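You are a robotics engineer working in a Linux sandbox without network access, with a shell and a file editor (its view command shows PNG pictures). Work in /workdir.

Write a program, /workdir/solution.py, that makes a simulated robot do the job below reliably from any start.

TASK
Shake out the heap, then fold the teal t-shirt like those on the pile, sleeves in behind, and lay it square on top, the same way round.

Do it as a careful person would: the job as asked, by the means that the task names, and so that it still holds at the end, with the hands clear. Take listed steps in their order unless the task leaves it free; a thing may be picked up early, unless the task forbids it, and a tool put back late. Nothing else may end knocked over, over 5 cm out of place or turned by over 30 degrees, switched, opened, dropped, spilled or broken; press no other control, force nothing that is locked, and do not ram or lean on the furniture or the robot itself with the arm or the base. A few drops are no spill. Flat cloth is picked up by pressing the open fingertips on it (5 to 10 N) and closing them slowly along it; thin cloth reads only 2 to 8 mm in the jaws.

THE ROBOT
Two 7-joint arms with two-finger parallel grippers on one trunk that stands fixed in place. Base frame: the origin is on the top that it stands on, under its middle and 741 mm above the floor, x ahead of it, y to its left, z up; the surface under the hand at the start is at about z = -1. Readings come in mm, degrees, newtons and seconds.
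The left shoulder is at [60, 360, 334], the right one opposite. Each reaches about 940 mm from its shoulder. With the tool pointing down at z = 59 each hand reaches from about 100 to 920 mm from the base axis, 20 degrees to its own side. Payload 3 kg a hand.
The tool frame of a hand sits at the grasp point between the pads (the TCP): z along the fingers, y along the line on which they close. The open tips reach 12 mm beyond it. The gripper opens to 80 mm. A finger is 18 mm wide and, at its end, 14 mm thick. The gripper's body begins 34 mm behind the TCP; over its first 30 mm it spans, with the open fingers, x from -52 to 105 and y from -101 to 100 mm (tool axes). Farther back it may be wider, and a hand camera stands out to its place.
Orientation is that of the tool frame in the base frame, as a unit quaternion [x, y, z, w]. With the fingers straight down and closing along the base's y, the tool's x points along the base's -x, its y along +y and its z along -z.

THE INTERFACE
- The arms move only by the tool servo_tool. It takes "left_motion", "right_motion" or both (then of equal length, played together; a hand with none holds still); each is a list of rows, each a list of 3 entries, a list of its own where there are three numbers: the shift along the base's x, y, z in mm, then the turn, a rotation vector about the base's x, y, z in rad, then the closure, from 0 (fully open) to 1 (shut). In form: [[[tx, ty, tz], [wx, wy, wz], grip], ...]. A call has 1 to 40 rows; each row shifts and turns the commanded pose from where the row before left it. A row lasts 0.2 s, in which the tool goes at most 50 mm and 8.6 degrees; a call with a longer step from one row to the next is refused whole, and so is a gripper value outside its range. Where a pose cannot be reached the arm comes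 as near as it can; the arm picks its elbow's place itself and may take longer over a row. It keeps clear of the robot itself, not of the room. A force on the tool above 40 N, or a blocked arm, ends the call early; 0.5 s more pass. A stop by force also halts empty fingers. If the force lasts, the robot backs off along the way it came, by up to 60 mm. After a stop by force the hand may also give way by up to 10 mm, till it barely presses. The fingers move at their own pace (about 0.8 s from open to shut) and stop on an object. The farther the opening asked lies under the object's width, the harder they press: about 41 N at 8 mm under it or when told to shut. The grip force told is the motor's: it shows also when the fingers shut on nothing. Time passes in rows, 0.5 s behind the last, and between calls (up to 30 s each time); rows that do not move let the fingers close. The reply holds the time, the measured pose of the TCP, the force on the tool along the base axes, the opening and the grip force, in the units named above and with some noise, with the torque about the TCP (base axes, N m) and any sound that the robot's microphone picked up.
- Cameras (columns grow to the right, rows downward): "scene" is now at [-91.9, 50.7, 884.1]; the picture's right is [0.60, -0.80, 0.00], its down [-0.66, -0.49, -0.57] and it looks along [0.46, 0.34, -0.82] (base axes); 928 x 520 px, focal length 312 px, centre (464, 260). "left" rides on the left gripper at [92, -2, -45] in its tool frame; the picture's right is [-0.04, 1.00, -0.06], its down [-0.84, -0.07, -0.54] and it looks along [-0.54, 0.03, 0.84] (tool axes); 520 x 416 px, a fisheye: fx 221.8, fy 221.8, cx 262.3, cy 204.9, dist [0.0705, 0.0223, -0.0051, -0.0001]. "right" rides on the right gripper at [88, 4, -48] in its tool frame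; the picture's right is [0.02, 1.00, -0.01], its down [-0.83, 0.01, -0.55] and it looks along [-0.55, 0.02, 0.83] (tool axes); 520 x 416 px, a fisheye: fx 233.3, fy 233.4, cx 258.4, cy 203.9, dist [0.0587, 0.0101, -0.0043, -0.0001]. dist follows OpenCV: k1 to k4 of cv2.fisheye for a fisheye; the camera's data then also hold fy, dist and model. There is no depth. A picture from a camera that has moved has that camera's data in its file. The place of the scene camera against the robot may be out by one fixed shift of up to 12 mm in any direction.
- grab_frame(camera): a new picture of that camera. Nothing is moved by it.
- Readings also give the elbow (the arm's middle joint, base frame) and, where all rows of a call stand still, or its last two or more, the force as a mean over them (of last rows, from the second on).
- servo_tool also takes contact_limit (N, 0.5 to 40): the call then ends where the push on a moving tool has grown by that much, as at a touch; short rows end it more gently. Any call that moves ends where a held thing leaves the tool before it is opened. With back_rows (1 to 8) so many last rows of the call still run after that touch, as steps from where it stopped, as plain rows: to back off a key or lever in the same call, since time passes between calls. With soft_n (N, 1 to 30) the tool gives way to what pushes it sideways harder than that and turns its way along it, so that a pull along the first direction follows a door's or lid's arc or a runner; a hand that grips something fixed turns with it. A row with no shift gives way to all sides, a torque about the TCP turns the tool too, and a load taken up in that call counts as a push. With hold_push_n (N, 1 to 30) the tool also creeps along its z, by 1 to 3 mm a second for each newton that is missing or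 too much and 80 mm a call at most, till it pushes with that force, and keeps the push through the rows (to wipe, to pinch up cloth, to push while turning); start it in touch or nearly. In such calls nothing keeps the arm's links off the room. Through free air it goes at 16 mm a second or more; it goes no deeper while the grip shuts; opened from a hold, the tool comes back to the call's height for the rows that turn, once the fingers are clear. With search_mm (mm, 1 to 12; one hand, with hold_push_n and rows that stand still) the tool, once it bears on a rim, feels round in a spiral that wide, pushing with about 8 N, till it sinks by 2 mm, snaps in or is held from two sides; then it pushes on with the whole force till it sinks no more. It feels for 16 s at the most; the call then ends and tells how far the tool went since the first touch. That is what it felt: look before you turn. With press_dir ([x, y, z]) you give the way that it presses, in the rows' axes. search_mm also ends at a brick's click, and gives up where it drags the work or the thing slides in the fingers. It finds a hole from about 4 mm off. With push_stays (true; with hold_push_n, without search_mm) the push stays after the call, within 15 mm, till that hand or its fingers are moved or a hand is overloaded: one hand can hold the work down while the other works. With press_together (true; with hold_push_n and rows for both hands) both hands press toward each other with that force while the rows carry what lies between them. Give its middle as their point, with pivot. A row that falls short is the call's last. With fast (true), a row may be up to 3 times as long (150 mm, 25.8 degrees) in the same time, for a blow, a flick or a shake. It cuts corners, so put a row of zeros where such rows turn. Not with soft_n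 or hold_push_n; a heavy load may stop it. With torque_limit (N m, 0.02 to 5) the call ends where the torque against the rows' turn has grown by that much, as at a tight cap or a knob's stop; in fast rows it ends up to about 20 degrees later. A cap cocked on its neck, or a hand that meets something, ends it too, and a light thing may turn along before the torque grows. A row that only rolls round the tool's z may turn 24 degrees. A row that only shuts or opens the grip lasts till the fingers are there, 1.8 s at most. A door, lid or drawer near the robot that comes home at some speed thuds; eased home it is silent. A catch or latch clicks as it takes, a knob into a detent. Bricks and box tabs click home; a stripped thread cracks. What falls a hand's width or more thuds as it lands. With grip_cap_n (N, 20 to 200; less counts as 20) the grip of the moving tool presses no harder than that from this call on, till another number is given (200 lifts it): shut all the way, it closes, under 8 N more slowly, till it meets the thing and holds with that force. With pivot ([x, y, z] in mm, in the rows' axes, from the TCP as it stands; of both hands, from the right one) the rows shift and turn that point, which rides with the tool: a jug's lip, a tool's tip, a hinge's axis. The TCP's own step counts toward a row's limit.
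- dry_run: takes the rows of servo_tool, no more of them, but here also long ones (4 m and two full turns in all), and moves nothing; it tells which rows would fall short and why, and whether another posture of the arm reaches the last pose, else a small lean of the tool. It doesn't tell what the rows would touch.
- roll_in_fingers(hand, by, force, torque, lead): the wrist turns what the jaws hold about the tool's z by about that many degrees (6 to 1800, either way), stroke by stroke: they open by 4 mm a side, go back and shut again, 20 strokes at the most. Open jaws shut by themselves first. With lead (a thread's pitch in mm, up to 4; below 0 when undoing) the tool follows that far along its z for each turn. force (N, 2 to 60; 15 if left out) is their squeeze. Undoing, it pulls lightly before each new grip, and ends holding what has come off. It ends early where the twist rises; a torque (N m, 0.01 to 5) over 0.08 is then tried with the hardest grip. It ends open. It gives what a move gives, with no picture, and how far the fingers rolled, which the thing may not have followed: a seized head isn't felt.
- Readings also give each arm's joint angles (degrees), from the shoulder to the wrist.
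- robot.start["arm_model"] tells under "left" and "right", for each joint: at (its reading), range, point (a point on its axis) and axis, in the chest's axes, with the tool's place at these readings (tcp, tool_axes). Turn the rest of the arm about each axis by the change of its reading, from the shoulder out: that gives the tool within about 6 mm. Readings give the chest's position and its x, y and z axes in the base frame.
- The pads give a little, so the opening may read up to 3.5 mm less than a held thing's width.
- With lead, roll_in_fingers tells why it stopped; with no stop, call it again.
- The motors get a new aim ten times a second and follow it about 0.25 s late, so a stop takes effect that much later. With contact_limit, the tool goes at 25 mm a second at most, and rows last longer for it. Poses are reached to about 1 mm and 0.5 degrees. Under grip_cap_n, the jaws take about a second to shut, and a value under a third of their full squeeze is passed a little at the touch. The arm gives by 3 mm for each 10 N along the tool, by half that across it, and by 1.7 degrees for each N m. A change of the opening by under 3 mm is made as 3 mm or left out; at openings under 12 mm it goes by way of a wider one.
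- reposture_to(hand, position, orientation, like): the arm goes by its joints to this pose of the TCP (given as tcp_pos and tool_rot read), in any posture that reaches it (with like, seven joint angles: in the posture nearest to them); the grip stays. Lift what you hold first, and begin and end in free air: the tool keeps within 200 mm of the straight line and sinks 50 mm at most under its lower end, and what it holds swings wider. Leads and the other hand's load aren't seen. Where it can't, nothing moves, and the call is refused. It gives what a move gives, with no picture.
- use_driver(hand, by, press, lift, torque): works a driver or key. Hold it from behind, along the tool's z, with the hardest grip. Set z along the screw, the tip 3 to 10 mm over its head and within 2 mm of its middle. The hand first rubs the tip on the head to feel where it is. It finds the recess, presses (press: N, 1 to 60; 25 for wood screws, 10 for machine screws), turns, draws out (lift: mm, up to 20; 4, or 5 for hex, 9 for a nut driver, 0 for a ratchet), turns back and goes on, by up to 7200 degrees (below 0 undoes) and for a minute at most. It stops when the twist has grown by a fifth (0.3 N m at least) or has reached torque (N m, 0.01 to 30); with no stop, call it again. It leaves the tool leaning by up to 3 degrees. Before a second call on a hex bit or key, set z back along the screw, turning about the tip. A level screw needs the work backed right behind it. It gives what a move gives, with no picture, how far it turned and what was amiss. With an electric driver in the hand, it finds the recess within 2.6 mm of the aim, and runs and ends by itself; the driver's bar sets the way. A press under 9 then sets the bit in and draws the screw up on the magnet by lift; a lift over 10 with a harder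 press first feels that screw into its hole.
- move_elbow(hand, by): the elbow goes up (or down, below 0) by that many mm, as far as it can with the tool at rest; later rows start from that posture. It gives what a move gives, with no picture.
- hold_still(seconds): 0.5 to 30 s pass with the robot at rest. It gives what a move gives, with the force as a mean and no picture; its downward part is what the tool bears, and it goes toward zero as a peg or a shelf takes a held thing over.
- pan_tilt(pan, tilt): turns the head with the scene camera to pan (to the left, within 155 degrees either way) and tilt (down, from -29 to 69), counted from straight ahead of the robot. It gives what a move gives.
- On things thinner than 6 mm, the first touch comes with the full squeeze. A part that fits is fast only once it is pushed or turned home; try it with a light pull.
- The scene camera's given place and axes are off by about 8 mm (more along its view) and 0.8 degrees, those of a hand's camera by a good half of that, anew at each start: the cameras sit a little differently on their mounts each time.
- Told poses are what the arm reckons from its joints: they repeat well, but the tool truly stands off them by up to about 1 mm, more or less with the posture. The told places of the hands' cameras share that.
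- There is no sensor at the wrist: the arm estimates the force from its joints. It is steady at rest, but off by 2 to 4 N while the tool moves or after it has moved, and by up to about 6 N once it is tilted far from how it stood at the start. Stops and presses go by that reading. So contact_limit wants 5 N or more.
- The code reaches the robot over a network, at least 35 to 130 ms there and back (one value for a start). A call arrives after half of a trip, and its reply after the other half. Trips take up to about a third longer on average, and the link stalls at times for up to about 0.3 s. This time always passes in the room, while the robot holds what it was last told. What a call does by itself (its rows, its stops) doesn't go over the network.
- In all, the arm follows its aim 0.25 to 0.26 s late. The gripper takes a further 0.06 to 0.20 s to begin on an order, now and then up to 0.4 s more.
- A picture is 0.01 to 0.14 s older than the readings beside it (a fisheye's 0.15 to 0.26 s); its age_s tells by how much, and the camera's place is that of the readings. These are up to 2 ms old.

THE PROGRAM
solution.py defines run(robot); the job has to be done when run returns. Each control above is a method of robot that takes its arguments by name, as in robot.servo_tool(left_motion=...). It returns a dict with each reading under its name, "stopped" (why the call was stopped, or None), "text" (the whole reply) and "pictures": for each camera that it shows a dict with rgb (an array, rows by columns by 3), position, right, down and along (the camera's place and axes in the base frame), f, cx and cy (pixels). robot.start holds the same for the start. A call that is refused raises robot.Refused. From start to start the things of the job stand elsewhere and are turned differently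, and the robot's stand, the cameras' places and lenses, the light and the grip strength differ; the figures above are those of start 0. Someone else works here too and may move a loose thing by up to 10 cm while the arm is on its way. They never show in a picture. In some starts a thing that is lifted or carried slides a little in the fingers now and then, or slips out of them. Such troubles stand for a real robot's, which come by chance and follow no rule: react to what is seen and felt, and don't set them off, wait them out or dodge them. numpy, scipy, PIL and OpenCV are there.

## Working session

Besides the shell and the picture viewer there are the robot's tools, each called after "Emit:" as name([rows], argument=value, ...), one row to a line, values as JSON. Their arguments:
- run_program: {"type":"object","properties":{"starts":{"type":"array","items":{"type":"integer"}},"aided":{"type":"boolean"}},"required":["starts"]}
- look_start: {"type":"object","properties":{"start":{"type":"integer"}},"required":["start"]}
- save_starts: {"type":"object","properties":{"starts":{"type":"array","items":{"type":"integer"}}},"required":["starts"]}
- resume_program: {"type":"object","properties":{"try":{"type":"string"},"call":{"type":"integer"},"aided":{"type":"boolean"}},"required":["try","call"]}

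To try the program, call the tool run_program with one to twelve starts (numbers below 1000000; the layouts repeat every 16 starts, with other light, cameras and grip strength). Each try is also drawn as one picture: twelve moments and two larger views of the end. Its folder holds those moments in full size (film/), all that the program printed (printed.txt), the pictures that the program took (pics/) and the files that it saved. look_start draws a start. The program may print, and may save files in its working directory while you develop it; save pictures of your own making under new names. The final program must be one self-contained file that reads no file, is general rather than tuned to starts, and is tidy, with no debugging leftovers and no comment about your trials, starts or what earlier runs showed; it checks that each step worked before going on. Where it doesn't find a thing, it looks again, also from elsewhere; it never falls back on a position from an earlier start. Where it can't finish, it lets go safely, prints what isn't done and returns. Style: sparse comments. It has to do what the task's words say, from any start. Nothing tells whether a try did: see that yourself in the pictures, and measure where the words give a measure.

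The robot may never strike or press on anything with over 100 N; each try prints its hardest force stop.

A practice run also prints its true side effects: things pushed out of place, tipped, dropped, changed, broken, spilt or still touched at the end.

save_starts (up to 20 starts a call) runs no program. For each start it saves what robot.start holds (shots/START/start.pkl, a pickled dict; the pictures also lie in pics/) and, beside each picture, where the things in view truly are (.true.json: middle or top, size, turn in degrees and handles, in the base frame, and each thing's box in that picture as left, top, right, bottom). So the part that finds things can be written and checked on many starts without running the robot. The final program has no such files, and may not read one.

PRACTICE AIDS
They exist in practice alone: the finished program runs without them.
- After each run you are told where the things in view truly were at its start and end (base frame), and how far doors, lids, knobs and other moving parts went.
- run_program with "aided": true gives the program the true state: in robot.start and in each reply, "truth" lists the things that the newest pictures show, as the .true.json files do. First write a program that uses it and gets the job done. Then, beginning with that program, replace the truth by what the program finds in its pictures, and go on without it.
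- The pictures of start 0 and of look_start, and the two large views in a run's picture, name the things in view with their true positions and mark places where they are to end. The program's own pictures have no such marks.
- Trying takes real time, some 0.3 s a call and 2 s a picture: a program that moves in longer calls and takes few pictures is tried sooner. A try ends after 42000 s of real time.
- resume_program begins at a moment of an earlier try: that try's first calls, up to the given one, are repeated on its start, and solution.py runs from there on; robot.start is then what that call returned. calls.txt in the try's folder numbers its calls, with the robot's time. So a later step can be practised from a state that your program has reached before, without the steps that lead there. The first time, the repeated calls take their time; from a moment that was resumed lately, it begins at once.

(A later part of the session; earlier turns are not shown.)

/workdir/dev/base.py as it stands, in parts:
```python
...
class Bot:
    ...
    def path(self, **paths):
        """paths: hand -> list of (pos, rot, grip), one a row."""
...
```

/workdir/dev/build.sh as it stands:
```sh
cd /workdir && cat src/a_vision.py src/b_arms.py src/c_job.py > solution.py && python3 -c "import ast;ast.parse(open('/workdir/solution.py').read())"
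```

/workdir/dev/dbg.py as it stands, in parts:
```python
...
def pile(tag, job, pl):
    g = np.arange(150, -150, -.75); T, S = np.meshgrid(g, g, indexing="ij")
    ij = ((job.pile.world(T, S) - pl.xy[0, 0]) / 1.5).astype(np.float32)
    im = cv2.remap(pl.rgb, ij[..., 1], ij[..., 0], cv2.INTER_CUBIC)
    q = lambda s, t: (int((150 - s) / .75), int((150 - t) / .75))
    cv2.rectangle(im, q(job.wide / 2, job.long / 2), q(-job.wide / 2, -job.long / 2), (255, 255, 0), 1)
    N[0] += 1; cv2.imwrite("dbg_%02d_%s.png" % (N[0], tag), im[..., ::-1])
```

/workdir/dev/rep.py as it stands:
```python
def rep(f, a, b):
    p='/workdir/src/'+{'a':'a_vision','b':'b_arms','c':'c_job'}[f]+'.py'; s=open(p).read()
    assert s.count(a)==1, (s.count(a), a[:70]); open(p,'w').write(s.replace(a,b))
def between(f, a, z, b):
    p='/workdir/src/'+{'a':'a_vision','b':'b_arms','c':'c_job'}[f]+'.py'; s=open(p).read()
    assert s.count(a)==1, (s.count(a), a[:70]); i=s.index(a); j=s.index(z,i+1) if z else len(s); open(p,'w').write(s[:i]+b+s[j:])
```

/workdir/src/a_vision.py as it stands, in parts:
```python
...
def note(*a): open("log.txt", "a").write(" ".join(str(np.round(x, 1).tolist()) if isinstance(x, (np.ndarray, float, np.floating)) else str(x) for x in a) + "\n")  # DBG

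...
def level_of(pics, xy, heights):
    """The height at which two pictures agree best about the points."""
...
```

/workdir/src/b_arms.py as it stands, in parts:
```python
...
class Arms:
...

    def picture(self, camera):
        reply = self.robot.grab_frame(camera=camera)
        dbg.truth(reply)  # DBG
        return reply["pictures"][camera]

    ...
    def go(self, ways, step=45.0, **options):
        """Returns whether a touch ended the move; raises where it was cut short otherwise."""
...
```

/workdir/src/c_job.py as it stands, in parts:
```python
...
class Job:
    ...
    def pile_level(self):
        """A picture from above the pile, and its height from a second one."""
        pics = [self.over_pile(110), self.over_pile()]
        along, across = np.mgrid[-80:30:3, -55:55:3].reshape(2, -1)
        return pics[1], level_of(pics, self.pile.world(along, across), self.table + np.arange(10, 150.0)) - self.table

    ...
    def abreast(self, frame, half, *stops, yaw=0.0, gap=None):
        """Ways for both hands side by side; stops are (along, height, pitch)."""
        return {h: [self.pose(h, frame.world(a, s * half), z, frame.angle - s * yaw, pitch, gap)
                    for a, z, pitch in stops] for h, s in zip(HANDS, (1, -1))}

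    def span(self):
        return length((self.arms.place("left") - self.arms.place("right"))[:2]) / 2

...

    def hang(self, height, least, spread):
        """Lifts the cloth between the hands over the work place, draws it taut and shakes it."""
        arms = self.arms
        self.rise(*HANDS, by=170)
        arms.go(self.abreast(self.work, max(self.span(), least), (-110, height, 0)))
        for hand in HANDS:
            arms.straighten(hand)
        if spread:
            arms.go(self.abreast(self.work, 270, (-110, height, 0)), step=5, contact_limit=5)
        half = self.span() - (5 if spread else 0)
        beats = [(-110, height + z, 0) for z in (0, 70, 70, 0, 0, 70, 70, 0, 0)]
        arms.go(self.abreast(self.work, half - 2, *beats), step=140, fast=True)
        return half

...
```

```bash
cd /workdir && sed -n 290,400p src/c_job.py; cat dev/dbg.py; cat dev/r.py
```

```text
            arms.go({hand: [(p, turn, gap)]}, step=2, contact_limit=6)
            p = arms.place(hand)
        self.pinch({hand: ((p, turn, gap), None)}, above=30)
        self.trail(hand, 60 if on_mat and xy[1] > self.work.origin[1] + 150 else 480)
        arms.go({hand: [arms.shifted(hand, gap=46)]})
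        self.rise(hand)

    def pick_corners(self, outline):
        """Two sharp corners far apart on the mat, and not the pair that was laid down last."""
        tips = [c for c in corners(outline) if depth_in(self.mat, [c[0] + 24 * unit(c[1])]) > -10]
        pairs = []
        for a, b in permutations(tips, 2):
            apart = a[0] - b[0]
            reach = [length(c[0] - SHOULDER[h]) for h, c in zip(HANDS, (a, b))]
            if length(apart) > 200 and apart[1] > 0 and 140 < min(reach) <= max(reach) < 850:
                again = all(any(length(c[0] - p) < 60 for p in self.tried) for c in (a, b))
                pairs.append((length(apart) + 2 * (a[2] + b[2]) - 300 * again, a, b))
        return dict(zip(HANDS, max(pairs, key=lambda pair: pair[0])[1:])) if pairs else None

    def check_corner(self, hand, outline, corner):
        """Looks from close by whether the cloth still lies as it was seen."""
        plan = Plan(self.arms.picture(hand), self.table + 4, corner, 42)
        depth, seen = depth_in(outline, plan.xy[::3, ::3].reshape(-1, 2)), (plan.teal | plan.pink)[::3, ::3].ravel()
        note("check", 100 * np.mean(seen[depth > 8]), 100 * np.mean(seen[depth < -14]))  # DBG
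        if np.mean(seen[depth > 8]) < 0.4 or np.mean(seen[depth < -14]) > 0.4:
            raise Setback("the shirt has moved")

    def take_corners(self, tips, outline):
        spots = {h: c[0] + 24 * unit(c[1]) for h, c in tips.items()}
        apart = spots["left"] - spots["right"]
        across = heading(apart)
        note("corners", spots["left"], spots["right"])  # DBG
        grips = {h: self.grip_pose(h, spots[h], across - turn) for h, turn in zip(HANDS, (135, 45))}
        away = SHOULDER["left"] + 310 * unit(max(bearing("left", spots["left"]), 12))
        self.travel(left=self.pose("left", away, 320, bearing("left", away)))
        self.travel(right=self.hover("right", grips["right"], 150))
        self.check_corner("right", outline, tips["right"][0])
        self.pinch({"right": (grips["right"], tips["right"][1])}, above=150)
        if length(apart) < 300:  # the right hand makes room
            reach = spots["right"] - SHOULDER["right"]
            back = spots["right"] - 25 * unit(across) - reach * max(1 - 790 / length(reach), 0)
            self.arms.go({"right": [self.pose("right", back, 60, across, -25)]}, step=20)
        self.pinch({"left": (grips["left"], None)}, above=150)

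    def shake_out(self):
        """Shakes the shirt by the held corners and draws it out on the mat."""
        arms = self.arms
        half = self.hang(430, 140, True)
        far = Frame(self.work.origin, self.wall.angle)
        start = min(self.farthest(far, half, -10), 100)
        end = max(self.nearest(self.work, half, 185), -290)
        there = self.abreast(far, half, (start - 30, 400, -10), (start, 330, -10), (start, 310, -10))
        back = self.abreast(self.work, half, (start - 200, 110, 0), (end + 40, 80, 0), (end, 30, 0))
        arms.go({h: there[h] + back[h] for h in HANDS}, step=40)
        self.tried = [arms.place(h)[:2] for h in HANDS]
        arms.go({h: [arms.shifted(h, gap=46)] for h in HANDS})
        self.rise(*HANDS)

    def free_hem(self):
        """Shakes the shirt out until its hem lies free; gives the hem and the outline."""
        for _ in range(6):
            outline = self.find_shirt()
            if outline is None:
                if self.pile_level()[1] < self.pile_top + 10:
                    raise Setback("the shirt was not found")
                self.fetch(self.pile.world(0, -25 * self.side), self.pile_top + 10)
                continue
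            hem, tips = find_hem(outline), self.pick_corners(outline)
            if dbg.var("mess", 0) and not self.tried: tips = None; self.tried = [(0, 0)]; self.work.origin[1] += 0; self.mat_ = self.mat; self.mat = self.mat * 0  # DBG
            if hem:
                return hem, outline
            if tips:
                self.take_corners(tips, outline)
                self.shake_out()
            else:
                tip = max(corners(outline), key=lambda c: c[2] - 0.2 * length(c[0] - self.work.world(-130, -100)))
                self.fetch(tip[0] + 24 * unit(tip[1]))
                self.mat = getattr(self, "mat_", self.mat)  # DBG
        raise Setback("the hem did not come free")

    # ---- folding

    def print_shows(self, frame, along, height):
        """Whether the side of the hanging shirt that faces the robot is its front."""
        pic = self.arms.picture("scene")
        across, down = np.mgrid[-60:60:5, 190:330:5].reshape(2, -1)
        u, v = project(pic, np.c_[frame.world(along + 0 * across, across), self.table + height - down])
        pink = ndimage.map_coordinates(tints(pic["rgb"])[2], [v, u], order=0)
        note("pink", float(pink.mean() * 100))  # DBG
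        return pink.mean() > 0.06

    def draw(self, half, stops, aside=0.0):
        """Moves the held hem through stops (along, height), the fingers leaning out near the wall."""
        frame = Frame(self.work.world(0, aside), self.work.angle)
        stops = [(a, z, -20 * np.clip((a + 60) / 80, 0, 1)) for a, z in stops]
        self.arms.go(self.abreast(frame, half, *stops), step=35)

    def lay_out(self, half, start, height, way):
        """Lays the hanging shirt flat, raises the hem again and looks at the rest."""
        near, far = self.nearest(self.work, half, 195), self.farthest(self.work, half, -20)
        last = np.clip(start + way * (height + 30), near, far)
        short = max(height + 10 - abs(last - start), 0)
        self.draw(half, [(start + 80 * way, height - 10), (last - 45 * way, 85 + short), (last, 24 + 1.2 * short)])
        self.arms.picture("scene")  # DBG
        fold = max(last - 135 + short / 2, -50) if way > 0 else -190
        self.draw(half, [(np.clip(fold + 95 * way, near, far), 190)])
        self.arms.go(self.abreast(self.work, half, (fold + 30 * way, 205, 0), yaw=85), step=35)
        frame = Frame(self.work.world(fold, 0), self.work.angle + 90 + 90 * way)
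        necks, sleeves = [], []
        for hand, side in zip(HANDS, (-way, way)):
            plan = Plan(self.arms.picture(hand), self.table + 4, frame.world(150, 0), 330)
import os, re, sys, time, json, pickle
import numpy as np, cv2
T0 = time.time(); N = [0]; FRAME = [np.zeros(2), 0.0]; LAST = [None]
START = int((re.search(r"start(\d+)", os.getcwd()) or [0, 0])[1])
def log(*a): open("log.txt", "a").write(" ".join(map(str, a)) + "\n")
def var(name, default):
    v = json.load(open("/workdir/dev/vars.json")).get(name)
    if v is None: return default
    v = v.get(str(START), default) if isinstance(v, dict) else v[START % len(v)]
    log("VAR", name, v); return v
def fmt(t):
    c, a = FRAME[0], np.radians(FRAME[1])
    M = np.array([[np.cos(a), np.sin(a)], [-np.sin(a), np.cos(a)]])
    f = lambda p: "(%d,%d,%d)" % (*(M @ (np.array(p[:2]) - c)), p[2])
    s = "corners " + "".join(map(f, t["corners"])) + " top %d" % t["top_z"]
    return s + (" own " + "".join(map(f, t["own_corners"])) + " neck " + f(t["neck"]) + " open %.2f" % t["lies_open"] if "neck" in t else "")
def truth(rep):
    for t in rep.get("truth") or []:
        if t["name"] == "teal t-shirt": log("   truth", fmt(t)); LAST[0] = t
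        elif "folded" in t["name"]: log("   piletruth", fmt(t))
def moved(arms, ways, stopped):
    s = arms.state; f = sys._getframe(2)
    log("  .%s<%s t=%.0f/%d" % (f.f_code.co_name, f.f_back.f_code.co_name, s["t"], time.time() - T0),
        *["%s%s g%.1f f%s q%s" % (h[0], np.round(s[h + "_tcp_pos"]).astype(int).tolist(), s[h + "_finger_gap"], np.round(s[h + "_contact_force"]).astype(int).tolist(), np.round(s[h + "_joint angles"]).astype(int).tolist()) for h in ways], "STOP " + stopped[:90] if stopped else "")
def show(tag, pl, marks=()):
    im = pl.rgb[::-1, ::-1].copy()
    P = lambda p: tuple(int(v) for v in ((pl.xy[-1, -1] - np.array(p[:2])) / 1.5 + .5)[::-1])
    for c in pl.cloths:
        for p in pl.outline(c)[::6]: cv2.circle(im, P(p), 0, (255, 255, 0), -1)
    for m in marks: cv2.circle(im, P(m), 3, (255, 0, 0), 1)
    if tag in ("shirt", "halved", "packet", "side") and pl.cloths:
        c = P(min((pl.xy[m].mean(0) for m in pl.cloths), key=lambda m: np.linalg.norm(m - (400, 100)))); im = cv2.getRectSubPix(im, (400, 400) if tag != "packet" else (220, 220), c)
    N[0] += 1; cv2.imwrite("dbg_%02d_%s.png" % (N[0], tag), im[..., ::-1])
def pile(tag, job, pl):
    g = np.arange(150, -150, -.75); T, S = np.meshgrid(g, g, indexing="ij")
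    ij = ((job.pile.world(T, S) - pl.xy[0, 0]) / 1.5).astype(np.float32)
    im = cv2.remap(pl.rgb, ij[..., 1], ij[..., 0], cv2.INTER_CUBIC)
    q = lambda s, t: (int((150 - s) / .75), int((150 - t) / .75))
    cv2.rectangle(im, q(job.wide / 2, job.long / 2), q(-job.wide / 2, -job.long / 2), (255, 255, 0), 1)
    N[0] += 1; cv2.imwrite("dbg_%02d_%s.png" % (N[0], tag), im[..., ::-1])
# r.py RUN : compact results
import sys,glob,re
for d in sorted([x for r in sys.argv[1].split(',') for x in glob.glob(f'/workdir/runs/{r}*')],key=lambda d:int(re.search(r'start(\d+)',d)[1])):
    L=open(d+'/log.txt').read().splitlines()
    var={l.split()[1]:''.join(l.split()[2:]) for l in L if l.startswith('VAR') and 'setbacks' not in l}
    print('==',d.split('start')[1],' '.join(f'{k}={v}' for k,v in var.items()))
    t='';s=''
    for l in L:
        if l.startswith('   truth'): t=l
        elif l.startswith('SETBACK') or l.startswith('BAD'): s+=' !!'+l.split('Traceback')[0][:90]
        elif l.startswith('check'): s+=' chk'+'/'.join(x.split('.')[0] for x in l.split()[1:])
        elif l.startswith('collar'): s+=' slv'+re.sub(r'\.\d| ','',l[l.rindex('['):])+('N' if 'None' in l else '')
        elif l.startswith('halved'): s+=' neck'+re.sub(r'\.\d| ','',l.split('neck')[-1].split(']')[0])+']'
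        elif l.startswith('crease'): s+=' c1='+re.sub(r'\.\d| ','',l[7:])
        elif l.startswith('packet'): s+=' pk'+'x'.join(x.split('.')[0] for x in l.split()[-2:])
        elif l.startswith('print'):
            c=re.findall(r'\((-?\d+),(-?\d+),(-?\d+)\)',t)
            s+='\n    '+re.sub(r'\.\d','',l)
            if len(c)==9: s+=' | '+''.join('(%s,%s)'%x[:2] for x in c[:4])+' top'+t.split('top')[1].split('own')[0]+'tip(%s,%s)'%c[6][:2]+' neck(%s,%s)'%c[8][:2]
    print('  ',s)
```

```bash
cd /workdir && cp -r src src_061 && cat > /tmp/e1.py <<'EOF'
import sys; sys.path.insert(0,'/workdir/dev')
from rep import *
rep('b','''    def picture(self, camera):
        reply =''','''    def picture(self, camera):
        self.state = self.robot.hold_still(seconds=0.5)
        reply =''')
rep('c','''        if spread:
            arms.go(self.abreast(self.work, 270, (-110, height, 0)), step=5, contact_limit=5)
        half = self.span() - (5 if spread else 0)
''','''        half = self.draw_taut(height) if spread else self.span()
''')
rep('c','''    def hang(self, height, least, spread):''','''    def draw_taut(self, height):
        """Parts the hands until the pull stops them twice at the same width."""
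        reached = 0
        for _ in range(5):
            self.arms.go(self.abreast(self.work, 270, (-110, height, 0)), step=5, contact_limit=5)
            before, reached = reached, self.span()
            note("taut", reached)  # DBG
            if abs(reached - before) < 8:
                break
            self.arms.go(self.abreast(self.work, reached - 16, (-110, height, 0)))
        return reached - 5

    def hang(self, height, least, spread):''')
rep('c','''        return pics[1], level_of(pics,''','''        dbg.keep("level", pics, self.pile.origin, self.pile.angle, self.table)  # DBG
        return pics[1], level_of(pics,''')
EOF
python3 /tmp/e1.py; cat >> dev/dbg.py <<'EOF'
def keep(tag, *a):
    N[0] += 1; pickle.dump(a, open("keep_%02d_%s.pkl" % (N[0], tag), "wb"))
EOF
echo '{"stop":[2]}' > dev/vars.json; bash dev/build.sh; grep -h "check" runs/0[56]*/log.txt | grep -v "^  \." | sort -k3 -n | tail -8; cat runs/061*start71/printed.txt
```

```text
check 82.8 0.0
check 85.0 0.0
check 85.7 0.0
check 87.9 0.0
check 91.9 0.0
check 96.7 0.0
check 96.8 0.0
check 98.6 0.0
Setback in shaking out and halving the shirt: the shirt has moved
Setback in shaking out and halving the shirt: the shirt has moved
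Setback in shaking out and halving the shirt: the shirt has moved
Setback in shaking out and halving the shirt: the shirt has moved
Setback in shaking out and halving the shirt: the shirt has moved
Setback in shaking out and halving the shirt: the shirt has moved
Setback in shaking out and halving the shirt: the shirt has moved
Setback in shaking out and halving the shirt: the shirt has moved
Setback in shaking out and halving the shirt: the shirt has moved
Setback in shaking out and halving the shirt: the shirt has moved
Not done: shaking out and halving the shirt, folding the first side, folding the second side, laying it on the pile, squaring it, smoothing it
```

Emit:
run_program(starts=[69,72,73,74,75,76,77,78,79,80,81,82], aided=true)

```text
start 69: the program ran to its end; ended at 28 s after 18 calls; force stops 0; side effects: none; picture: runs/062_start69/film.png
truly, at the start (base frame, mm): teal t-shirt middle [483.0, 270.0, 25.0], its own corners (two of the hem, then the upper outer ends) [[409.0, 297.0, -5.0], [478.0, 276.0, -5.0], [489.0, 160.0, -5.0], [463.0, 362.0, -5.0]], the middle of its top edge [551.0, 216.0, -1.0], 20% lying open; hour marker middle [356.0, 529.0, 9.0], turned 83.0 degrees; quarter marker middle [351.0, 490.0, 9.0], turned 83.0 degrees; hour hand middle [399.0, 499.0, 11.0], turned 173.0 degrees; hour marker middle [315.0, 534.0, 9.0], turned 83.0 degrees; hour marker middle [361.0, 569.0, 9.0], turned 83.0 degrees; quarter marker middle [310.0, 495.0, 9.0], turned 83.0 degrees; hour marker middle [347.0, 450.0, 9.0], turned 83.0 degrees; hour marker middle [319.0, 574.0, 9.0], turned 83.0 degrees; hour marker middle [305.0, 455.0, 9.0], turned 83.0 degrees; centre cap middle [450.0, 508.0, 12.0], turned 83.0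 degrees; quarter marker middle [366.0, 609.0, 9.0], turned 83.0 degrees; quarter marker middle [324.0, 614.0, 9.0], turned 83.0 degrees; clock parts board middle [434.0, 540.0, 2.0], turned -97.0 degrees; dial nut middle [458.0, 567.0, 11.0], turned 83.0 degrees; minute hand middle [413.0, 612.0, 11.0], turned 173.0 degrees
truly, at the end (base frame, mm): teal t-shirt middle [483.0, 270.0, 25.0], its own corners (two of the hem, then the upper outer ends) [[409.0, 297.0, -5.0], [478.0, 276.0, -5.0], [489.0, 160.0, -5.0], [463.0, 362.0, -5.0]], the middle of its top edge [551.0, 216.0, -1.0], 20% lying open; folded teal t-shirt middle [145.0, 555.0, 23.0]; folded teal t-shirt middle [151.0, 561.0, 3.0]; quarter marker middle [324.0, 614.0, 9.0], turned 83.0 degrees; hour marker middle [319.0, 574.0, 9.0], turned 83.0 degrees; hour marker middle [315.0, 534.0, 9.0], turned 83.0 degrees; hour marker middle [329.0, 653.0, 9.0], turned 83.0 degrees; quarter marker middle [310.0, 495.0, 9.0], turned 83.0 degrees; quarter marker middle [366.0, 609.0, 9.0], turned 83.0 degrees; hour marker middle [361.0, 569.0, 9.0], turned 83.0 degrees; hour marker middle [356.0, 529.0, 9.0], turned 83.0 degrees; hour marker middle [371.0, 648.0, 9.0], turned 83.0 degrees; hour marker middle [305.0, 455.0, 9.0], turned 83.0 degrees; quarter marker middle [351.0, 490.0, 9.0], turned 83.0 degrees; hour marker middle [347.0, 450.0, 9.0], turned 83.0 degrees; minute hand middle [413.0, 612.0, 11.0], turned 173.0 degrees

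start 72: the program ran to its end; ended at 30 s after 18 calls; force stops 0; side effects: none; picture: runs/062_start72/film.png
truly, at the start (base frame, mm): teal t-shirt middle [411.0, 272.0, 23.0], its own corners (two of the hem, then the upper outer ends) [[337.0, 302.0, -7.0], [406.0, 279.0, -7.0], [413.0, 162.0, -7.0], [393.0, 365.0, -7.0]], the middle of its top edge [477.0, 216.0, -3.0], 21% lying open; centre cap middle [364.0, 552.0, 10.0], turned 81.0 degrees; dial nut middle [373.0, 611.0, 9.0], turned 81.0 degrees; clock movement middle [448.0, 615.0, 23.0], turned -99.0 degrees; hour hand middle [312.0, 545.0, 9.0], turned 171.0 degrees; clock parts board middle [349.0, 584.0, 0.0], turned -99.0 degrees; rubber washer middle [382.0, 670.0, 8.0], turned 81.0 degrees; quarter marker middle [264.0, 537.0, 7.0], turned 81.0 degrees; hour marker middle [271.0, 576.0, 7.0], turned 81.0 degrees; hour marker middle [258.0, 497.0, 7.0], turned 81.0 degrees; hour marker middle [277.0, 616.0, 7.0], turned 81.0 degrees; minute hand middle [330.0, 657.0, 9.0], turned 171.0 degrees; quarter marker middle [283.0, 656.0, 7.0], turned 81.0 degrees; quarter marker middle [223.0, 543.0, 7.0], turned 81.0 degrees; hour marker middle [229.0, 583.0, 7.0], turned 81.0 degrees; hour marker middle [217.0, 504.0, 7.0], turned 81.0 degrees
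truly, at the end (base frame, mm): teal t-shirt middle [411.0, 272.0, 23.0], its own corners (two of the hem, then the upper outer ends) [[337.0, 302.0, -7.0], [406.0, 279.0, -7.0], [413.0, 162.0, -7.0], [393.0, 365.0, -7.0]], the middle of its top edge [477.0, 216.0, -3.0], 21% lying open; folded teal t-shirt middle [57.0, 630.0, 21.0]; folded teal t-shirt middle [63.0, 636.0, 1.0]; quarter marker middle [241.0, 662.0, 7.0], turned 81.0 degrees; hour marker middle [235.0, 623.0, 7.0], turned 81.0 degrees; hour marker middle [248.0, 702.0, 7.0], turned 81.0 degrees; hour marker middle [229.0, 583.0, 7.0], turned 81.0 degrees; quarter marker middle [223.0, 543.0, 7.0], turned 81.0 degrees; quarter marker middle [283.0, 656.0, 7.0], turned 81.0 degrees; hour marker middle [277.0, 616.0, 7.0], turned 81.0 degrees; hour marker middle [289.0, 695.0, 7.0], turned 81.0 degrees; hour marker middle [271.0, 576.0, 7.0], turned 81.0 degrees; hour marker middle [217.0, 504.0, 7.0], turned 81.0 degrees; quarter marker middle [264.0, 537.0, 7.0], turned 81.0 degrees; hour marker middle [258.0, 497.0, 7.0], turned 81.0 degrees; minute hand middle [330.0, 657.0, 9.0], turned 171.0 degrees

start 73: the program ran to its end; ended at 28 s after 18 calls; force stops 0; side effects: none; picture: runs/062_start73/film.png
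truly, at the start (base frame, mm): teal t-shirt middle [447.0, 231.0, 32.0], its own corners (two of the hem, then the upper outer ends) [[370.0, 250.0, 1.0], [442.0, 237.0, 1.0], [465.0, 123.0, 1.0], [417.0, 321.0, 1.0]], the middle of its top edge [520.0, 185.0, 5.0], 20% lying open; centre cap middle [383.0, 494.0, 19.0], turned 82.0 degrees; clock movement middle [466.0, 557.0, 32.0], turned -98.0 degrees; dial nut middle [392.0, 553.0, 17.0], turned 82.0 degrees; hour hand middle [332.0, 487.0, 17.0], turned 172.0 degrees; rubber washer middle [401.0, 612.0, 16.0], turned 82.0 degrees; clock parts board middle [368.0, 526.0, 9.0], turned -98.0 degrees; hour marker middle [290.0, 518.0, 16.0], turned 82.0 degrees; quarter marker middle [284.0, 478.0, 16.0], turned 82.0 degrees; minute hand middle [348.0, 599.0, 17.0], turned 172.0 degrees; hour marker middle [295.0, 557.0, 16.0], turned 82.0 degrees; hour marker middle [278.0, 439.0, 16.0], turned 82.0 degrees; quarter marker middle [301.0, 597.0, 16.0], turned 82.0 degrees; hour marker middle [248.0, 524.0, 16.0], turned 82.0 degrees; quarter marker middle [242.0, 484.0, 16.0], turned 82.0 degrees; hour marker middle [307.0, 636.0, 16.0], turned 82.0 degrees
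truly, at the end (base frame, mm): teal t-shirt middle [447.0, 231.0, 32.0], its own corners (two of the hem, then the upper outer ends) [[370.0, 250.0, 1.0], [442.0, 237.0, 1.0], [465.0, 123.0, 1.0], [417.0, 321.0, 1.0]], the middle of its top edge [520.0, 185.0, 5.0], 20% lying open; folded teal t-shirt middle [75.0, 569.0, 29.0]; folded teal t-shirt middle [82.0, 574.0, 10.0]; quarter marker middle [260.0, 603.0, 16.0], turned 82.0 degrees; hour marker middle [254.0, 563.0, 16.0], turned 82.0 degrees; hour marker middle [266.0, 643.0, 16.0], turned 82.0 degrees; hour marker middle [248.0, 524.0, 16.0], turned 82.0 degrees; quarter marker middle [242.0, 484.0, 16.0], turned 82.0 degrees; quarter marker middle [301.0, 597.0, 16.0], turned 82.0 degrees; hour marker middle [295.0, 557.0, 16.0], turned 82.0 degrees; hour marker middle [307.0, 636.0, 16.0], turned 82.0 degrees; hour marker middle [290.0, 518.0, 16.0], turned 82.0 degrees; hour marker middle [236.0, 445.0, 16.0], turned 82.0 degrees; quarter marker middle [284.0, 478.0, 16.0], turned 82.0 degrees; minute hand middle [348.0, 599.0, 17.0], turned 172.0 degrees; hour marker middle [278.0, 439.0, 16.0], turned 82.0 degrees

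start 74: the program ran to its end; ended at 29 s after 18 calls; force stops 0; side effects: none; picture: runs/062_start74/film.png
truly, at the start (base frame, mm): teal t-shirt middle [332.0, 378.0, 22.0], its own corners (two of the hem, then the upper outer ends) [[256.0, 353.0, -9.0], [324.0, 380.0, -9.0], [405.0, 295.0, -9.0], [259.0, 438.0, -9.0]], the middle of its top edge [418.0, 377.0, -5.0], 21% lying open; centre cap middle [214.0, 629.0, 9.0], turned 98.0 degrees; clock movement middle [275.0, 713.0, 22.0], turned -82.0 degrees; yellow towel middle [424.0, -305.0, 14.0], its own corners [[321.0, -281.0, 12.0], [397.0, -373.0, -9.0], [520.0, -274.0, -9.0], [354.0, -248.0, -9.0]], 19% lying open
truly, at the end (base frame, mm): teal t-shirt middle [332.0, 378.0, 22.0], its own corners (two of the hem, then the upper outer ends) [[256.0, 353.0, -9.0], [324.0, 380.0, -9.0], [405.0, 295.0, -9.0], [259.0, 438.0, -9.0]], the middle of its top edge [418.0, 377.0, -5.0], 21% lying open; folded teal t-shirt middle [-92.0, 653.0, 20.0]; folded teal t-shirt middle [-88.0, 660.0, 0.0]; hour marker middle [59.0, 737.0, 6.0], turned 98.0 degrees; quarter marker middle [65.0, 697.0, 6.0], turned 98.0 degrees; hour marker middle [70.0, 658.0, 6.0], turned 98.0 degrees; hour marker middle [76.0, 618.0, 6.0], turned 98.0 degrees; hour marker middle [100.0, 743.0, 6.0], turned 98.0 degrees; quarter marker middle [106.0, 703.0, 6.0], turned 98.0 degrees; hour marker middle [112.0, 664.0, 6.0], turned 98.0 degrees; quarter marker middle [82.0, 578.0, 6.0], turned 98.0 degrees; yellow towel middle [424.0, -305.0, 14.0], its own corners [[321.0, -281.0, 12.0], [397.0, -373.0, -9.0], [520.0, -274.0, -9.0], [354.0, -248.0, -9.0]], 19% lying open; hour marker middle [118.0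, 624.0, 6.0], turned 98.0 degrees; hour marker middle [88.0, 539.0, 6.0], turned 98.0 degrees; minute hand middle [150.0, 719.0, 7.0], turned -172.0 degrees; quarter marker middle [124.0, 585.0, 6.0], turned 98.0 degrees

start 75: the program ran to its end; ended at 33 s after 19 calls; force stops 0; side effects: none; picture: runs/062_start75/film.png
truly, at the start (base frame, mm): teal t-shirt middle [338.0, 477.0, 23.0], its own corners (two of the hem, then the upper outer ends) [[262.0, 454.0, -7.0], [330.0, 479.0, -7.0], [409.0, 393.0, -8.0], [267.0, 539.0, -8.0]], the middle of its top edge [424.0, 475.0, -4.0], 20% lying open; centre cap middle [184.0, 664.0, 10.0], turned 103.0 degrees; clock movement middle [238.0, 754.0, 23.0], turned -77.0 degrees
truly, at the end (base frame, mm): teal t-shirt middle [338.0, 477.0, 23.0], its own corners (two of the hem, then the upper outer ends) [[262.0, 454.0, -7.0], [330.0, 479.0, -7.0], [409.0, 393.0, -8.0], [267.0, 539.0, -8.0]], the middle of its top edge [424.0, 475.0, -4.0], 20% lying open; folded teal t-shirt middle [-119.0, 640.0, 21.0]; folded teal t-shirt middle [-115.0, 648.0, 1.0]; quarter marker middle [29.0, 720.0, 7.0], turned 103.0 degrees; hour marker middle [20.0, 758.0, 7.0], turned 103.0 degrees; yellow towel middle [474.0, -248.0, 15.0], its own corners [[369.0, -233.0, 13.0], [453.0, -318.0, -8.0], [566.0, -209.0, -8.0], [399.0, -198.0, -8.0]], 19% lying open; hour marker middle [38.0, 681.0, 7.0], turned 103.0 degrees; hour marker middle [48.0, 642.0, 7.0], turned 103.0 degrees; quarter marker middle [70.0, 729.0, 7.0], turned 103.0 degrees; hour marker middle [61.0, 768.0, 7.0], turned 103.0 degrees; quarter marker middle [57.0, 603.0, 7.0], turned 103.0 degrees; hour marker middle [79.0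, 690.0, 7.0], turned 103.0 degrees; hour marker middle [89.0, 651.0, 7.0], turned 103.0 degrees; hour marker middle [66.0, 564.0, 7.0], turned 103.0 degrees; quarter marker middle [98.0, 613.0, 7.0], turned 103.0 degrees; minute hand middle [113.0, 748.0, 8.0], turned -167.0 degrees

start 76: the program ran to its end; ended at 28 s after 18 calls; force stops 0; side effects: none; picture: runs/062_start76/film.png
truly, at the start (base frame, mm): teal t-shirt middle [369.0, 353.0, 30.0], its own corners (two of the hem, then the upper outer ends) [[294.0, 326.0, 0.0], [361.0, 355.0, 0.0], [443.0, 272.0, -1.0], [295.0, 411.0, -1.0]], the middle of its top edge [455.0, 354.0, 3.0], 20% lying open; centre cap middle [293.0, 626.0, 17.0], turned 94.0 degrees; hour hand middle [244.0, 609.0, 15.0], turned -176.0 degrees; clock movement middle [361.0, 706.0, 30.0], turned -86.0 degrees; dial nut middle [289.0, 686.0, 16.0], turned 94.0 degrees; hour marker middle [202.0, 550.0, 14.0], turned 94.0 degrees; quarter marker middle [199.0, 590.0, 14.0], turned 94.0 degrees; clock parts board middle [271.0, 655.0, 7.0], turned -86.0 degrees; hour marker middle [197.0, 630.0, 14.0], turned 94.0 degrees; hour marker middle [160.0, 547.0, 14.0], turned 94.0 degrees; rubber washer middle [285.0, 746.0, 14.0], turned 94.0 degrees; hour marker middle [194.0, 669.0, 14.0], turned 94.0 degrees; quarter marker middle [158.0, 587.0, 14.0], turned 94.0 degrees; minute hand middle [236.0, 721.0, 15.0], turned -176.0 degrees; hour marker middle [155.0, 627.0, 14.0], turned 94.0 degrees; quarter marker middle [191.0, 709.0, 14.0], turned 94.0 degrees
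truly, at the end (base frame, mm): teal t-shirt middle [369.0, 353.0, 30.0], its own corners (two of the hem, then the upper outer ends) [[294.0, 326.0, 0.0], [361.0, 355.0, 0.0], [443.0, 272.0, -1.0], [295.0, 411.0, -1.0]], the middle of its top edge [455.0, 354.0, 3.0], 20% lying open; folded teal t-shirt middle [-13.0, 653.0, 28.0]; folded teal t-shirt middle [-9.0, 661.0, 8.0]; quarter marker middle [149.0, 706.0, 14.0], turned 94.0 degrees; hour marker middle [146.0, 746.0, 14.0], turned 94.0 degrees; hour marker middle [152.0, 667.0, 14.0], turned 94.0 degrees; hour marker middle [155.0, 627.0, 14.0], turned 94.0 degrees; quarter marker middle [191.0, 709.0, 14.0], turned 94.0 degrees; hour marker middle [188.0, 749.0, 14.0], turned 94.0 degrees; quarter marker middle [158.0, 587.0, 14.0], turned 94.0 degrees; hour marker middle [194.0, 669.0, 14.0], turned 94.0 degrees; hour marker middle [197.0, 630.0, 14.0], turned 94.0 degrees; hour marker middle [160.0, 547.0, 14.0], turned 94.0 degrees; quarter marker middle [199.0, 590.0, 14.0], turned 94.0 degrees; yellow towel middle [430.0, -320.0, 23.0], its own corners [[329.0, -289.0, 20.0], [398.0, -386.0, -1.0], [527.0, -297.0, -1.0], [364.0, -259.0, -1.0]], 19% lying open; minute hand middle [236.0, 721.0, 15.0], turned -176.0 degrees

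start 77: the program ran to its end; ended at 27 s after 18 calls; force stops 0; side effects: none; picture: runs/062_start77/film.png
truly, at the start (base frame, mm): teal t-shirt middle [387.0, 326.0, 28.0], its own corners (two of the hem, then the upper outer ends) [[309.0, 343.0, -2.0], [381.0, 332.0, -2.0], [407.0, 218.0, -3.0], [355.0, 415.0, -3.0]], the middle of its top edge [461.0, 282.0, 1.0], 21% lying open; centre cap middle [366.0, 610.0, 15.0], turned 83.0 degrees; hour hand middle [314.0, 601.0, 13.0], turned 173.0 degrees; dial nut middle [373.0, 669.0, 14.0], turned 83.0 degrees; clock movement middle [447.0, 676.0, 28.0], turned -97.0 degrees; hour marker middle [262.0, 551.0, 12.0], turned 83.0 degrees; quarter marker middle [267.0, 591.0, 12.0], turned 83.0 degrees; clock parts board middle [349.0, 642.0, 5.0], turned -97.0 degrees; hour marker middle [272.0, 631.0, 12.0], turned 83.0 degrees; hour marker middle [221.0, 556.0, 12.0], turned 83.0 degrees; hour marker middle [276.0, 670.0, 12.0], turned 83.0 degrees; quarter marker middle [225.0, 596.0, 12.0], turned 83.0 degrees; rubber washer middle [380.0, 729.0, 12.0], turned 83.0 degrees; hour marker middle [230.0, 636.0, 12.0], turned 83.0 degrees; minute hand middle [327.0, 714.0, 13.0], turned 173.0 degrees; quarter marker middle [281.0, 710.0, 12.0], turned 83.0 degrees
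truly, at the end (base frame, mm): teal t-shirt middle [387.0, 326.0, 28.0], its own corners (two of the hem, then the upper outer ends) [[309.0, 343.0, -2.0], [381.0, 332.0, -2.0], [407.0, 218.0, -3.0], [355.0, 415.0, -3.0]], the middle of its top edge [461.0, 282.0, 1.0], 21% lying open; folded teal t-shirt middle [61.0, 629.0, 26.0]; folded teal t-shirt middle [68.0, 634.0, 6.0]; hour marker middle [234.0, 675.0, 12.0], turned 83.0 degrees; hour marker middle [230.0, 636.0, 12.0], turned 83.0 degrees; quarter marker middle [239.0, 715.0, 12.0], turned 83.0 degrees; quarter marker middle [225.0, 596.0, 12.0], turned 83.0 degrees; hour marker middle [244.0, 755.0, 12.0], turned 83.0 degrees; hour marker middle [221.0, 556.0, 12.0], turned 83.0 degrees; hour marker middle [276.0, 670.0, 12.0], turned 83.0 degrees; hour marker middle [272.0, 631.0, 12.0], turned 83.0 degrees; quarter marker middle [281.0, 710.0, 12.0], turned 83.0 degrees; quarter marker middle [267.0, 591.0, 12.0], turned 83.0 degrees; hour marker middle [285.0, 750.0, 12.0], turned 83.0 degrees; hour marker middle [262.0, 551.0, 12.0], turned 83.0 degrees; hour hand middle [314.0, 601.0, 13.0], turned 173.0 degrees

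start 78: the program ran to its end; ended at 29 s after 18 calls; force stops 0; side effects: none; picture: runs/062_start78/film.png
truly, at the start (base frame, mm): teal t-shirt middle [290.0, 431.0, 22.0], its own corners (two of the hem, then the upper outer ends) [[212.0, 418.0, -8.0], [283.0, 434.0, -8.0], [351.0, 339.0, -9.0], [227.0, 501.0, -9.0]], the middle of its top edge [376.0, 419.0, -5.0], 20% lying open; centre cap middle [237.0, 627.0, 9.0], turned 98.0 degrees; clock movement middle [299.0, 711.0, 22.0], turned -82.0 degrees; dial nut middle [229.0, 686.0, 8.0], turned 98.0 degrees; hour hand middle [189.0, 606.0, 7.0], turned -172.0 degrees; hour marker middle [151.0, 544.0, 6.0], turned 98.0 degrees; clock parts board middle [213.0, 654.0, -1.0], turned -82.0 degrees; rubber washer middle [221.0, 745.0, 6.0], turned 98.0 degrees
truly, at the end (base frame, mm): teal t-shirt middle [290.0, 431.0, 22.0], its own corners (two of the hem, then the upper outer ends) [[212.0, 418.0, -8.0], [283.0, 434.0, -8.0], [351.0, 339.0, -9.0], [227.0, 501.0, -9.0]], the middle of its top edge [376.0, 419.0, -5.0], 20% lying open; folded teal t-shirt middle [-59.0, 565.0, 20.0]; folded teal t-shirt middle [-55.0, 572.0, 0.0]; hour marker middle [99.0, 618.0, 6.0], turned 98.0 degrees; hour marker middle [93.0, 658.0, 6.0], turned 98.0 degrees; quarter marker middle [104.0, 578.0, 6.0], turned 98.0 degrees; quarter marker middle [88.0, 697.0, 6.0], turned 98.0 degrees; hour marker middle [109.0, 539.0, 6.0], turned 98.0 degrees; hour marker middle [82.0, 737.0, 6.0], turned 98.0 degrees; hour marker middle [140.0, 624.0, 6.0], turned 98.0 degrees; hour marker middle [135.0, 663.0, 6.0], turned 98.0 degrees; quarter marker middle [146.0, 584.0, 6.0], turned 98.0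 degrees; quarter marker middle [129.0, 703.0, 6.0], turned 98.0 degrees; hour marker middle [151.0, 544.0, 6.0], turned 98.0 degrees; hour marker middle [124.0, 743.0, 6.0], turned 98.0 degrees; yellow towel middle [434.0, -309.0, 14.0], its own corners [[331.0, -285.0, 12.0], [406.0, -377.0, -9.0], [529.0, -280.0, -9.0], [364.0, -252.0, -9.0]], 19% lying open

start 79: the program ran to its end; ended at 29 s after 18 calls; force stops 0; side effects: none; picture: runs/062_start79/film.png
truly, at the start (base frame, mm): teal t-shirt middle [418.0, 235.0, 30.0], its own corners (two of the hem, then the upper outer ends) [[339.0, 243.0, -1.0], [412.0, 239.0, -1.0], [451.0, 129.0, -1.0], [376.0, 319.0, -1.0]], the middle of its top edge [497.0, 199.0, 3.0], 21% lying open; clock movement middle [446.0, 514.0, 30.0], turned -98.0 degrees; dial nut middle [371.0, 509.0, 15.0], turned 82.0 degrees; rubber washer middle [380.0, 569.0, 14.0], turned 82.0 degrees; centre cap middle [363.0, 450.0, 17.0], turned 82.0 degrees; minute hand middle [327.0, 554.0, 15.0], turned 172.0 degrees; clock parts board middle [347.0, 482.0, 7.0], turned -98.0 degrees; clock leaflet middle [644.0, 692.0, 131.0], turned -99.0 degrees; hour hand middle [312.0, 442.0, 15.0], turned 172.0 degrees; quarter marker middle [280.0, 552.0, 14.0], turned 82.0 degrees; hour marker middle [275.0, 512.0, 14.0], turned 82.0 degrees; hour marker middle [286.0, 592.0, 14.0], turned 82.0 degrees; hour marker middle [269.0, 473.0, 14.0], turned 82.0 degrees; quarter marker middle [264.0, 433.0, 14.0], turned 82.0 degrees; quarter marker middle [239.0, 558.0, 14.0], turned 82.0 degrees; hour marker middle [233.0, 518.0, 14.0], turned 82.0 degrees
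truly, at the end (base frame, mm): teal t-shirt middle [418.0, 235.0, 30.0], its own corners (two of the hem, then the upper outer ends) [[339.0, 243.0, -1.0], [412.0, 239.0, -1.0], [451.0, 129.0, -1.0], [376.0, 319.0, -1.0]], the middle of its top edge [497.0, 199.0, 3.0], 21% lying open; folded teal t-shirt middle [61.0, 569.0, 28.0]; folded teal t-shirt middle [67.0, 575.0, 8.0]; hour marker middle [244.0, 597.0, 14.0], turned 82.0 degrees; quarter marker middle [239.0, 558.0, 14.0], turned 82.0 degrees; hour marker middle [233.0, 518.0, 14.0], turned 82.0 degrees; hour marker middle [228.0, 478.0, 14.0], turned 82.0 degrees; hour marker middle [286.0, 592.0, 14.0], turned 82.0 degrees; quarter marker middle [280.0, 552.0, 14.0], turned 82.0 degrees; hour marker middle [275.0, 512.0, 14.0], turned 82.0 degrees; quarter marker middle [222.0, 439.0, 14.0], turned 82.0 degrees; hour marker middle [269.0, 473.0, 14.0], turned 82.0 degrees; hour marker middle [217.0, 399.0, 14.0], turned 82.0 degrees; minute hand middle [327.0, 554.0, 15.0], turned 172.0 degrees; quarter marker middle [264.0, 433.0, 14.0], turned 82.0 degrees; hour marker middle [258.0, 393.0, 14.0], turned 82.0 degrees

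start 80: the program ran to its end; ended at 28 s after 18 calls; force stops 0; side effects: none; picture: runs/062_start80/film.png
truly, at the start (base frame, mm): teal t-shirt middle [365.0, 460.0, 31.0], its own corners (two of the hem, then the upper outer ends) [[289.0, 437.0, 0.0], [357.0, 462.0, 0.0], [436.0, 376.0, 0.0], [294.0, 522.0, 0.0]], the middle of its top edge [451.0, 458.0, 4.0], 21% lying open; centre cap middle [239.0, 645.0, 18.0], turned 101.0 degrees; hour marker middle [158.0, 558.0, 15.0], turned 101.0 degrees; hour hand middle [192.0, 622.0, 16.0], turned -169.0 degrees; quarter marker middle [150.0, 598.0, 15.0], turned 101.0 degrees; hour marker middle [117.0, 550.0, 15.0], turned 101.0 degrees; dial nut middle [227.0, 704.0, 16.0], turned 101.0 degrees; clock movement middle [296.0, 733.0, 31.0], turned -79.0 degrees; clock parts board middle [214.0, 671.0, 8.0], turned -79.0 degrees; hour marker middle [143.0, 637.0, 15.0], turned 101.0 degrees; quarter marker middle [109.0, 590.0, 15.0], turned 101.0 degrees; hour marker middle [135.0, 676.0, 15.0], turned 101.0 degrees; hour marker middle [101.0, 629.0, 15.0], turned 101.0 degrees; rubber washer middle [216.0, 763.0, 15.0], turned 101.0 degrees; hour marker middle [94.0, 668.0, 15.0], turned 101.0 degrees; minute hand middle [171.0, 733.0, 16.0], turned -169.0 degrees
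truly, at the end (base frame, mm): teal t-shirt middle [365.0, 460.0, 31.0], its own corners (two of the hem, then the upper outer ends) [[289.0, 437.0, 0.0], [357.0, 462.0, 0.0], [436.0, 376.0, 0.0], [294.0, 522.0, 0.0]], the middle of its top edge [451.0, 458.0, 4.0], 21% lying open; folded teal t-shirt middle [-76.0, 629.0, 28.0]; folded teal t-shirt middle [-73.0, 637.0, 9.0]; quarter marker middle [86.0, 708.0, 15.0], turned 101.0 degrees; hour marker middle [79.0, 747.0, 15.0], turned 101.0 degrees; hour marker middle [94.0, 668.0, 15.0], turned 101.0 degrees; hour marker middle [101.0, 629.0, 15.0], turned 101.0 degrees; quarter marker middle [109.0, 590.0, 15.0], turned 101.0 degrees; quarter marker middle [128.0, 715.0, 15.0], turned 101.0 degrees; hour marker middle [120.0, 755.0, 15.0], turned 101.0 degrees; hour marker middle [135.0, 676.0, 15.0], turned 101.0 degrees; yellow towel middle [488.0, -278.0, 23.0], its own corners [[384.0, -259.0, 21.0], [464.0, -347.0, 0.0], [582.0, -244.0, 0.0], [415.0, -225.0, 0.0]], 19% lying open; hour marker middle [143.0, 637.0, 15.0], turned 101.0 degrees; hour marker middle [117.0, 550.0, 15.0], turned 101.0 degrees; quarter marker middle [150.0, 598.0, 15.0], turned 101.0 degrees; minute hand middle [171.0, 733.0, 16.0], turned -169.0 degrees

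start 81: the program ran to its end; ended at 29 s after 19 calls; force stops 0; side effects: none; picture: runs/062_start81/film.png
truly, at the start (base frame, mm): teal t-shirt middle [388.0, 415.0, 27.0], its own corners (two of the hem, then the upper outer ends) [[314.0, 386.0, -4.0], [380.0, 416.0, -4.0], [465.0, 336.0, -4.0], [312.0, 471.0, -4.0]], the middle of its top edge [474.0, 419.0, 0.0], 21% lying open; centre cap middle [272.0, 620.0, 14.0], turned 96.0 degrees; clock movement middle [336.0, 703.0, 26.0], turned -84.0 degrees; hour hand middle [224.0, 600.0, 12.0], turned -174.0 degrees; dial nut middle [265.0, 680.0, 12.0], turned 96.0 degrees; hour marker middle [184.0, 540.0, 10.0], turned 96.0 degrees; clock parts board middle [249.0, 648.0, 3.0], turned -84.0 degrees; quarter marker middle [180.0, 580.0, 10.0], turned 96.0 degrees; hour marker middle [176.0, 619.0, 10.0], turned 96.0 degrees; rubber washer middle [259.0, 739.0, 11.0], turned 96.0 degrees; hour marker middle [171.0, 659.0, 10.0], turned 96.0 degrees; hour marker middle [143.0, 535.0, 10.0], turned 96.0 degrees; minute hand middle [211.0, 713.0, 12.0], turned -174.0 degrees; quarter marker middle [138.0, 575.0, 10.0], turned 96.0 degrees; hour marker middle [134.0, 615.0, 10.0], turned 96.0 degrees; quarter marker middle [167.0, 699.0, 10.0], turned 96.0 degrees
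truly, at the end (base frame, mm): teal t-shirt middle [388.0, 415.0, 27.0], its own corners (two of the hem, then the upper outer ends) [[314.0, 386.0, -4.0], [380.0, 416.0, -4.0], [465.0, 336.0, -4.0], [312.0, 471.0, -4.0]], the middle of its top edge [474.0, 419.0, 0.0], 21% lying open; folded teal t-shirt middle [-33.0, 568.0, 24.0]; folded teal t-shirt middle [-29.0, 575.0, 4.0]; hour marker middle [129.0, 655.0, 10.0], turned 96.0 degrees; hour marker middle [134.0, 615.0, 10.0], turned 96.0 degrees; quarter marker middle [125.0, 694.0, 10.0], turned 96.0 degrees; quarter marker middle [138.0, 575.0, 10.0], turned 96.0 degrees; hour marker middle [120.0, 734.0, 10.0], turned 96.0 degrees; hour marker middle [143.0, 535.0, 10.0], turned 96.0 degrees; hour marker middle [171.0, 659.0, 10.0], turned 96.0 degrees; hour marker middle [176.0, 619.0, 10.0], turned 96.0 degrees; quarter marker middle [167.0, 699.0, 10.0], turned 96.0 degrees; quarter marker middle [180.0, 580.0, 10.0], turned 96.0 degrees; hour marker middle [162.0, 739.0, 10.0], turned 96.0 degrees; hour marker middle [184.0, 540.0, 10.0], turned 96.0 degrees; yellow towel middle [448.0, -320.0, 19.0], its own corners [[346.0, -293.0, 17.0], [418.0, -387.0, -4.0], [544.0, -293.0, -4.0], [379.0, -261.0, -4.0]], 19% lying open

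start 82: the program ran to its end; ended at 28 s after 18 calls; force stops 0; side effects: none; picture: runs/062_start82/film.png
truly, at the start (base frame, mm): teal t-shirt middle [291.0, 349.0, 30.0], its own corners (two of the hem, then the upper outer ends) [[216.0, 376.0, 0.0], [286.0, 356.0, 0.0], [298.0, 239.0, -1.0], [271.0, 442.0, -1.0]], the middle of its top edge [359.0, 296.0, 3.0], 21% lying open; centre cap middle [288.0, 632.0, 17.0], turned 90.0 degrees; clock movement middle [361.0, 707.0, 30.0], turned -90.0 degrees; hour hand middle [238.0, 618.0, 15.0], turned 180.0 degrees; dial nut middle [288.0, 692.0, 16.0], turned 90.0 degrees; hour marker middle [191.0, 562.0, 14.0], turned 90.0 degrees; clock parts board middle [268.0, 662.0, 7.0], turned -90.0 degrees; quarter marker middle [192.0, 602.0, 14.0], turned 90.0 degrees; hour marker middle [192.0, 642.0, 14.0], turned 90.0 degrees; rubber washer middle [288.0, 752.0, 14.0], turned 90.0 degrees; hour marker middle [192.0, 682.0, 14.0], turned 90.0 degrees; minute hand middle [238.0, 731.0, 15.0], turned 180.0 degrees; quarter marker middle [192.0, 722.0, 14.0], turned 90.0 degrees; hour marker middle [192.0, 762.0, 14.0], turned 90.0 degrees; clock leaflet middle [527.0, 899.0, 131.0], turned -90.0 degrees
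truly, at the end (base frame, mm): teal t-shirt middle [291.0, 349.0, 30.0], its own corners (two of the hem, then the upper outer ends) [[216.0, 376.0, 0.0], [286.0, 356.0, 0.0], [298.0, 239.0, -1.0], [271.0, 442.0, -1.0]], the middle of its top edge [359.0, 296.0, 3.0], 21% lying open; folded teal t-shirt middle [-18.0, 632.0, 28.0]; folded teal t-shirt middle [-12.0, 638.0, 8.0]; hour marker middle [150.0, 683.0, 14.0], turned 90.0 degrees; quarter marker middle [150.0, 723.0, 14.0], turned 90.0 degrees; hour marker middle [150.0, 643.0, 14.0], turned 90.0 degrees; hour marker middle [150.0, 763.0, 14.0], turned 90.0 degrees; quarter marker middle [150.0, 603.0, 14.0], turned 90.0 degrees; hour marker middle [149.0, 563.0, 14.0], turned 90.0 degrees; hour marker middle [192.0, 682.0, 14.0], turned 90.0 degrees; quarter marker middle [192.0, 722.0, 14.0], turned 90.0 degrees; hour marker middle [192.0, 642.0, 14.0], turned 90.0 degrees; hour marker middle [192.0, 762.0, 14.0], turned 90.0 degrees; quarter marker middle [192.0, 602.0, 14.0], turned 90.0 degrees; hour marker middle [191.0, 562.0, 14.0], turned 90.0 degrees; yellow towel middle [354.0, -322.0, 22.0], its own corners [[256.0, -284.0, 20.0], [317.0, -385.0, -1.0], [453.0, -306.0, -1.0], [293.0, -256.0, -1.0]], 19% lying open
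```

```bash
cd /workdir && for d in runs/062*; do echo $d $(grep -h "^pile\|^survey" $d/log.txt); done; ls runs/062_start69 | head -20
```

```text
runs/062_start69 survey -6.0 wall -7.2 612.7 pile [-42.9, 3.3] [142.9, 558.4] -4.9 210.3 183.4 29.0
runs/062_start72 survey -8.2 wall -8.9 489.6 pile [-42.6, 2.1] [55.9, 628.5] -2.6 213.3 183.9 39.0
runs/062_start73 survey 0.4 wall -8.2 527.4 pile [-42.9, 2.3] [71.2, 568.6] -14.5 211.7 183.0 30.0
runs/062_start74 survey -9.8 wall 8.7 520.9 pile [-42.9, 2.4] [-93.3, 653.8] 11.9 210.5 181.3 41.0
runs/062_start75 survey -8.1 wall 13.8 545.7 pile [-42.0, 2.9] [-127.1, 641.9] 16.9 208.6 180.5 38.0
runs/062_start76 survey -1.1 wall 4.4 558.4 pile [-42.7, 2.5] [-18.2, 652.1] 10.1 212.2 182.8 31.0
runs/062_start77 survey -3.2 wall -6.6 506.2 pile [-43.5, 3.8] [56.6, 621.1] -8.2 211.2 184.2 37.0
runs/062_start78 survey -9.4 wall 7.7 536.3 pile [-42.5, 3.0] [-59.9, 565.3] 8.8 209.7 183.5 34.0
runs/062_start79 survey -1.3 wall -9.5 499.5 pile [-43.0, 3.1] [51.6, 574.9] -5.2 211.9 182.9 25.0
runs/062_start80 survey -0.4 wall 10.8 571.5 pile [-43.0, 1.8] [-75.0, 629.2] 25.6 213.6 183.7 33.0
runs/062_start81 survey -4.8 wall 6.7 552.0 pile [-41.3, 3.8] [-30.9, 567.9] 14.3 211.2 184.4 28.0
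runs/062_start82 survey -1.4 wall -0.2 501.9 pile [-42.7, 3.2] [-18.1, 636.8] -3.0 211.6 184.2 29.0
calls.txt
dbg_01_survey.png
dbg_03_pile.png
film
film.png
keep_02_level.pkl
log.txt
pics
printed.txt
solution.py
```

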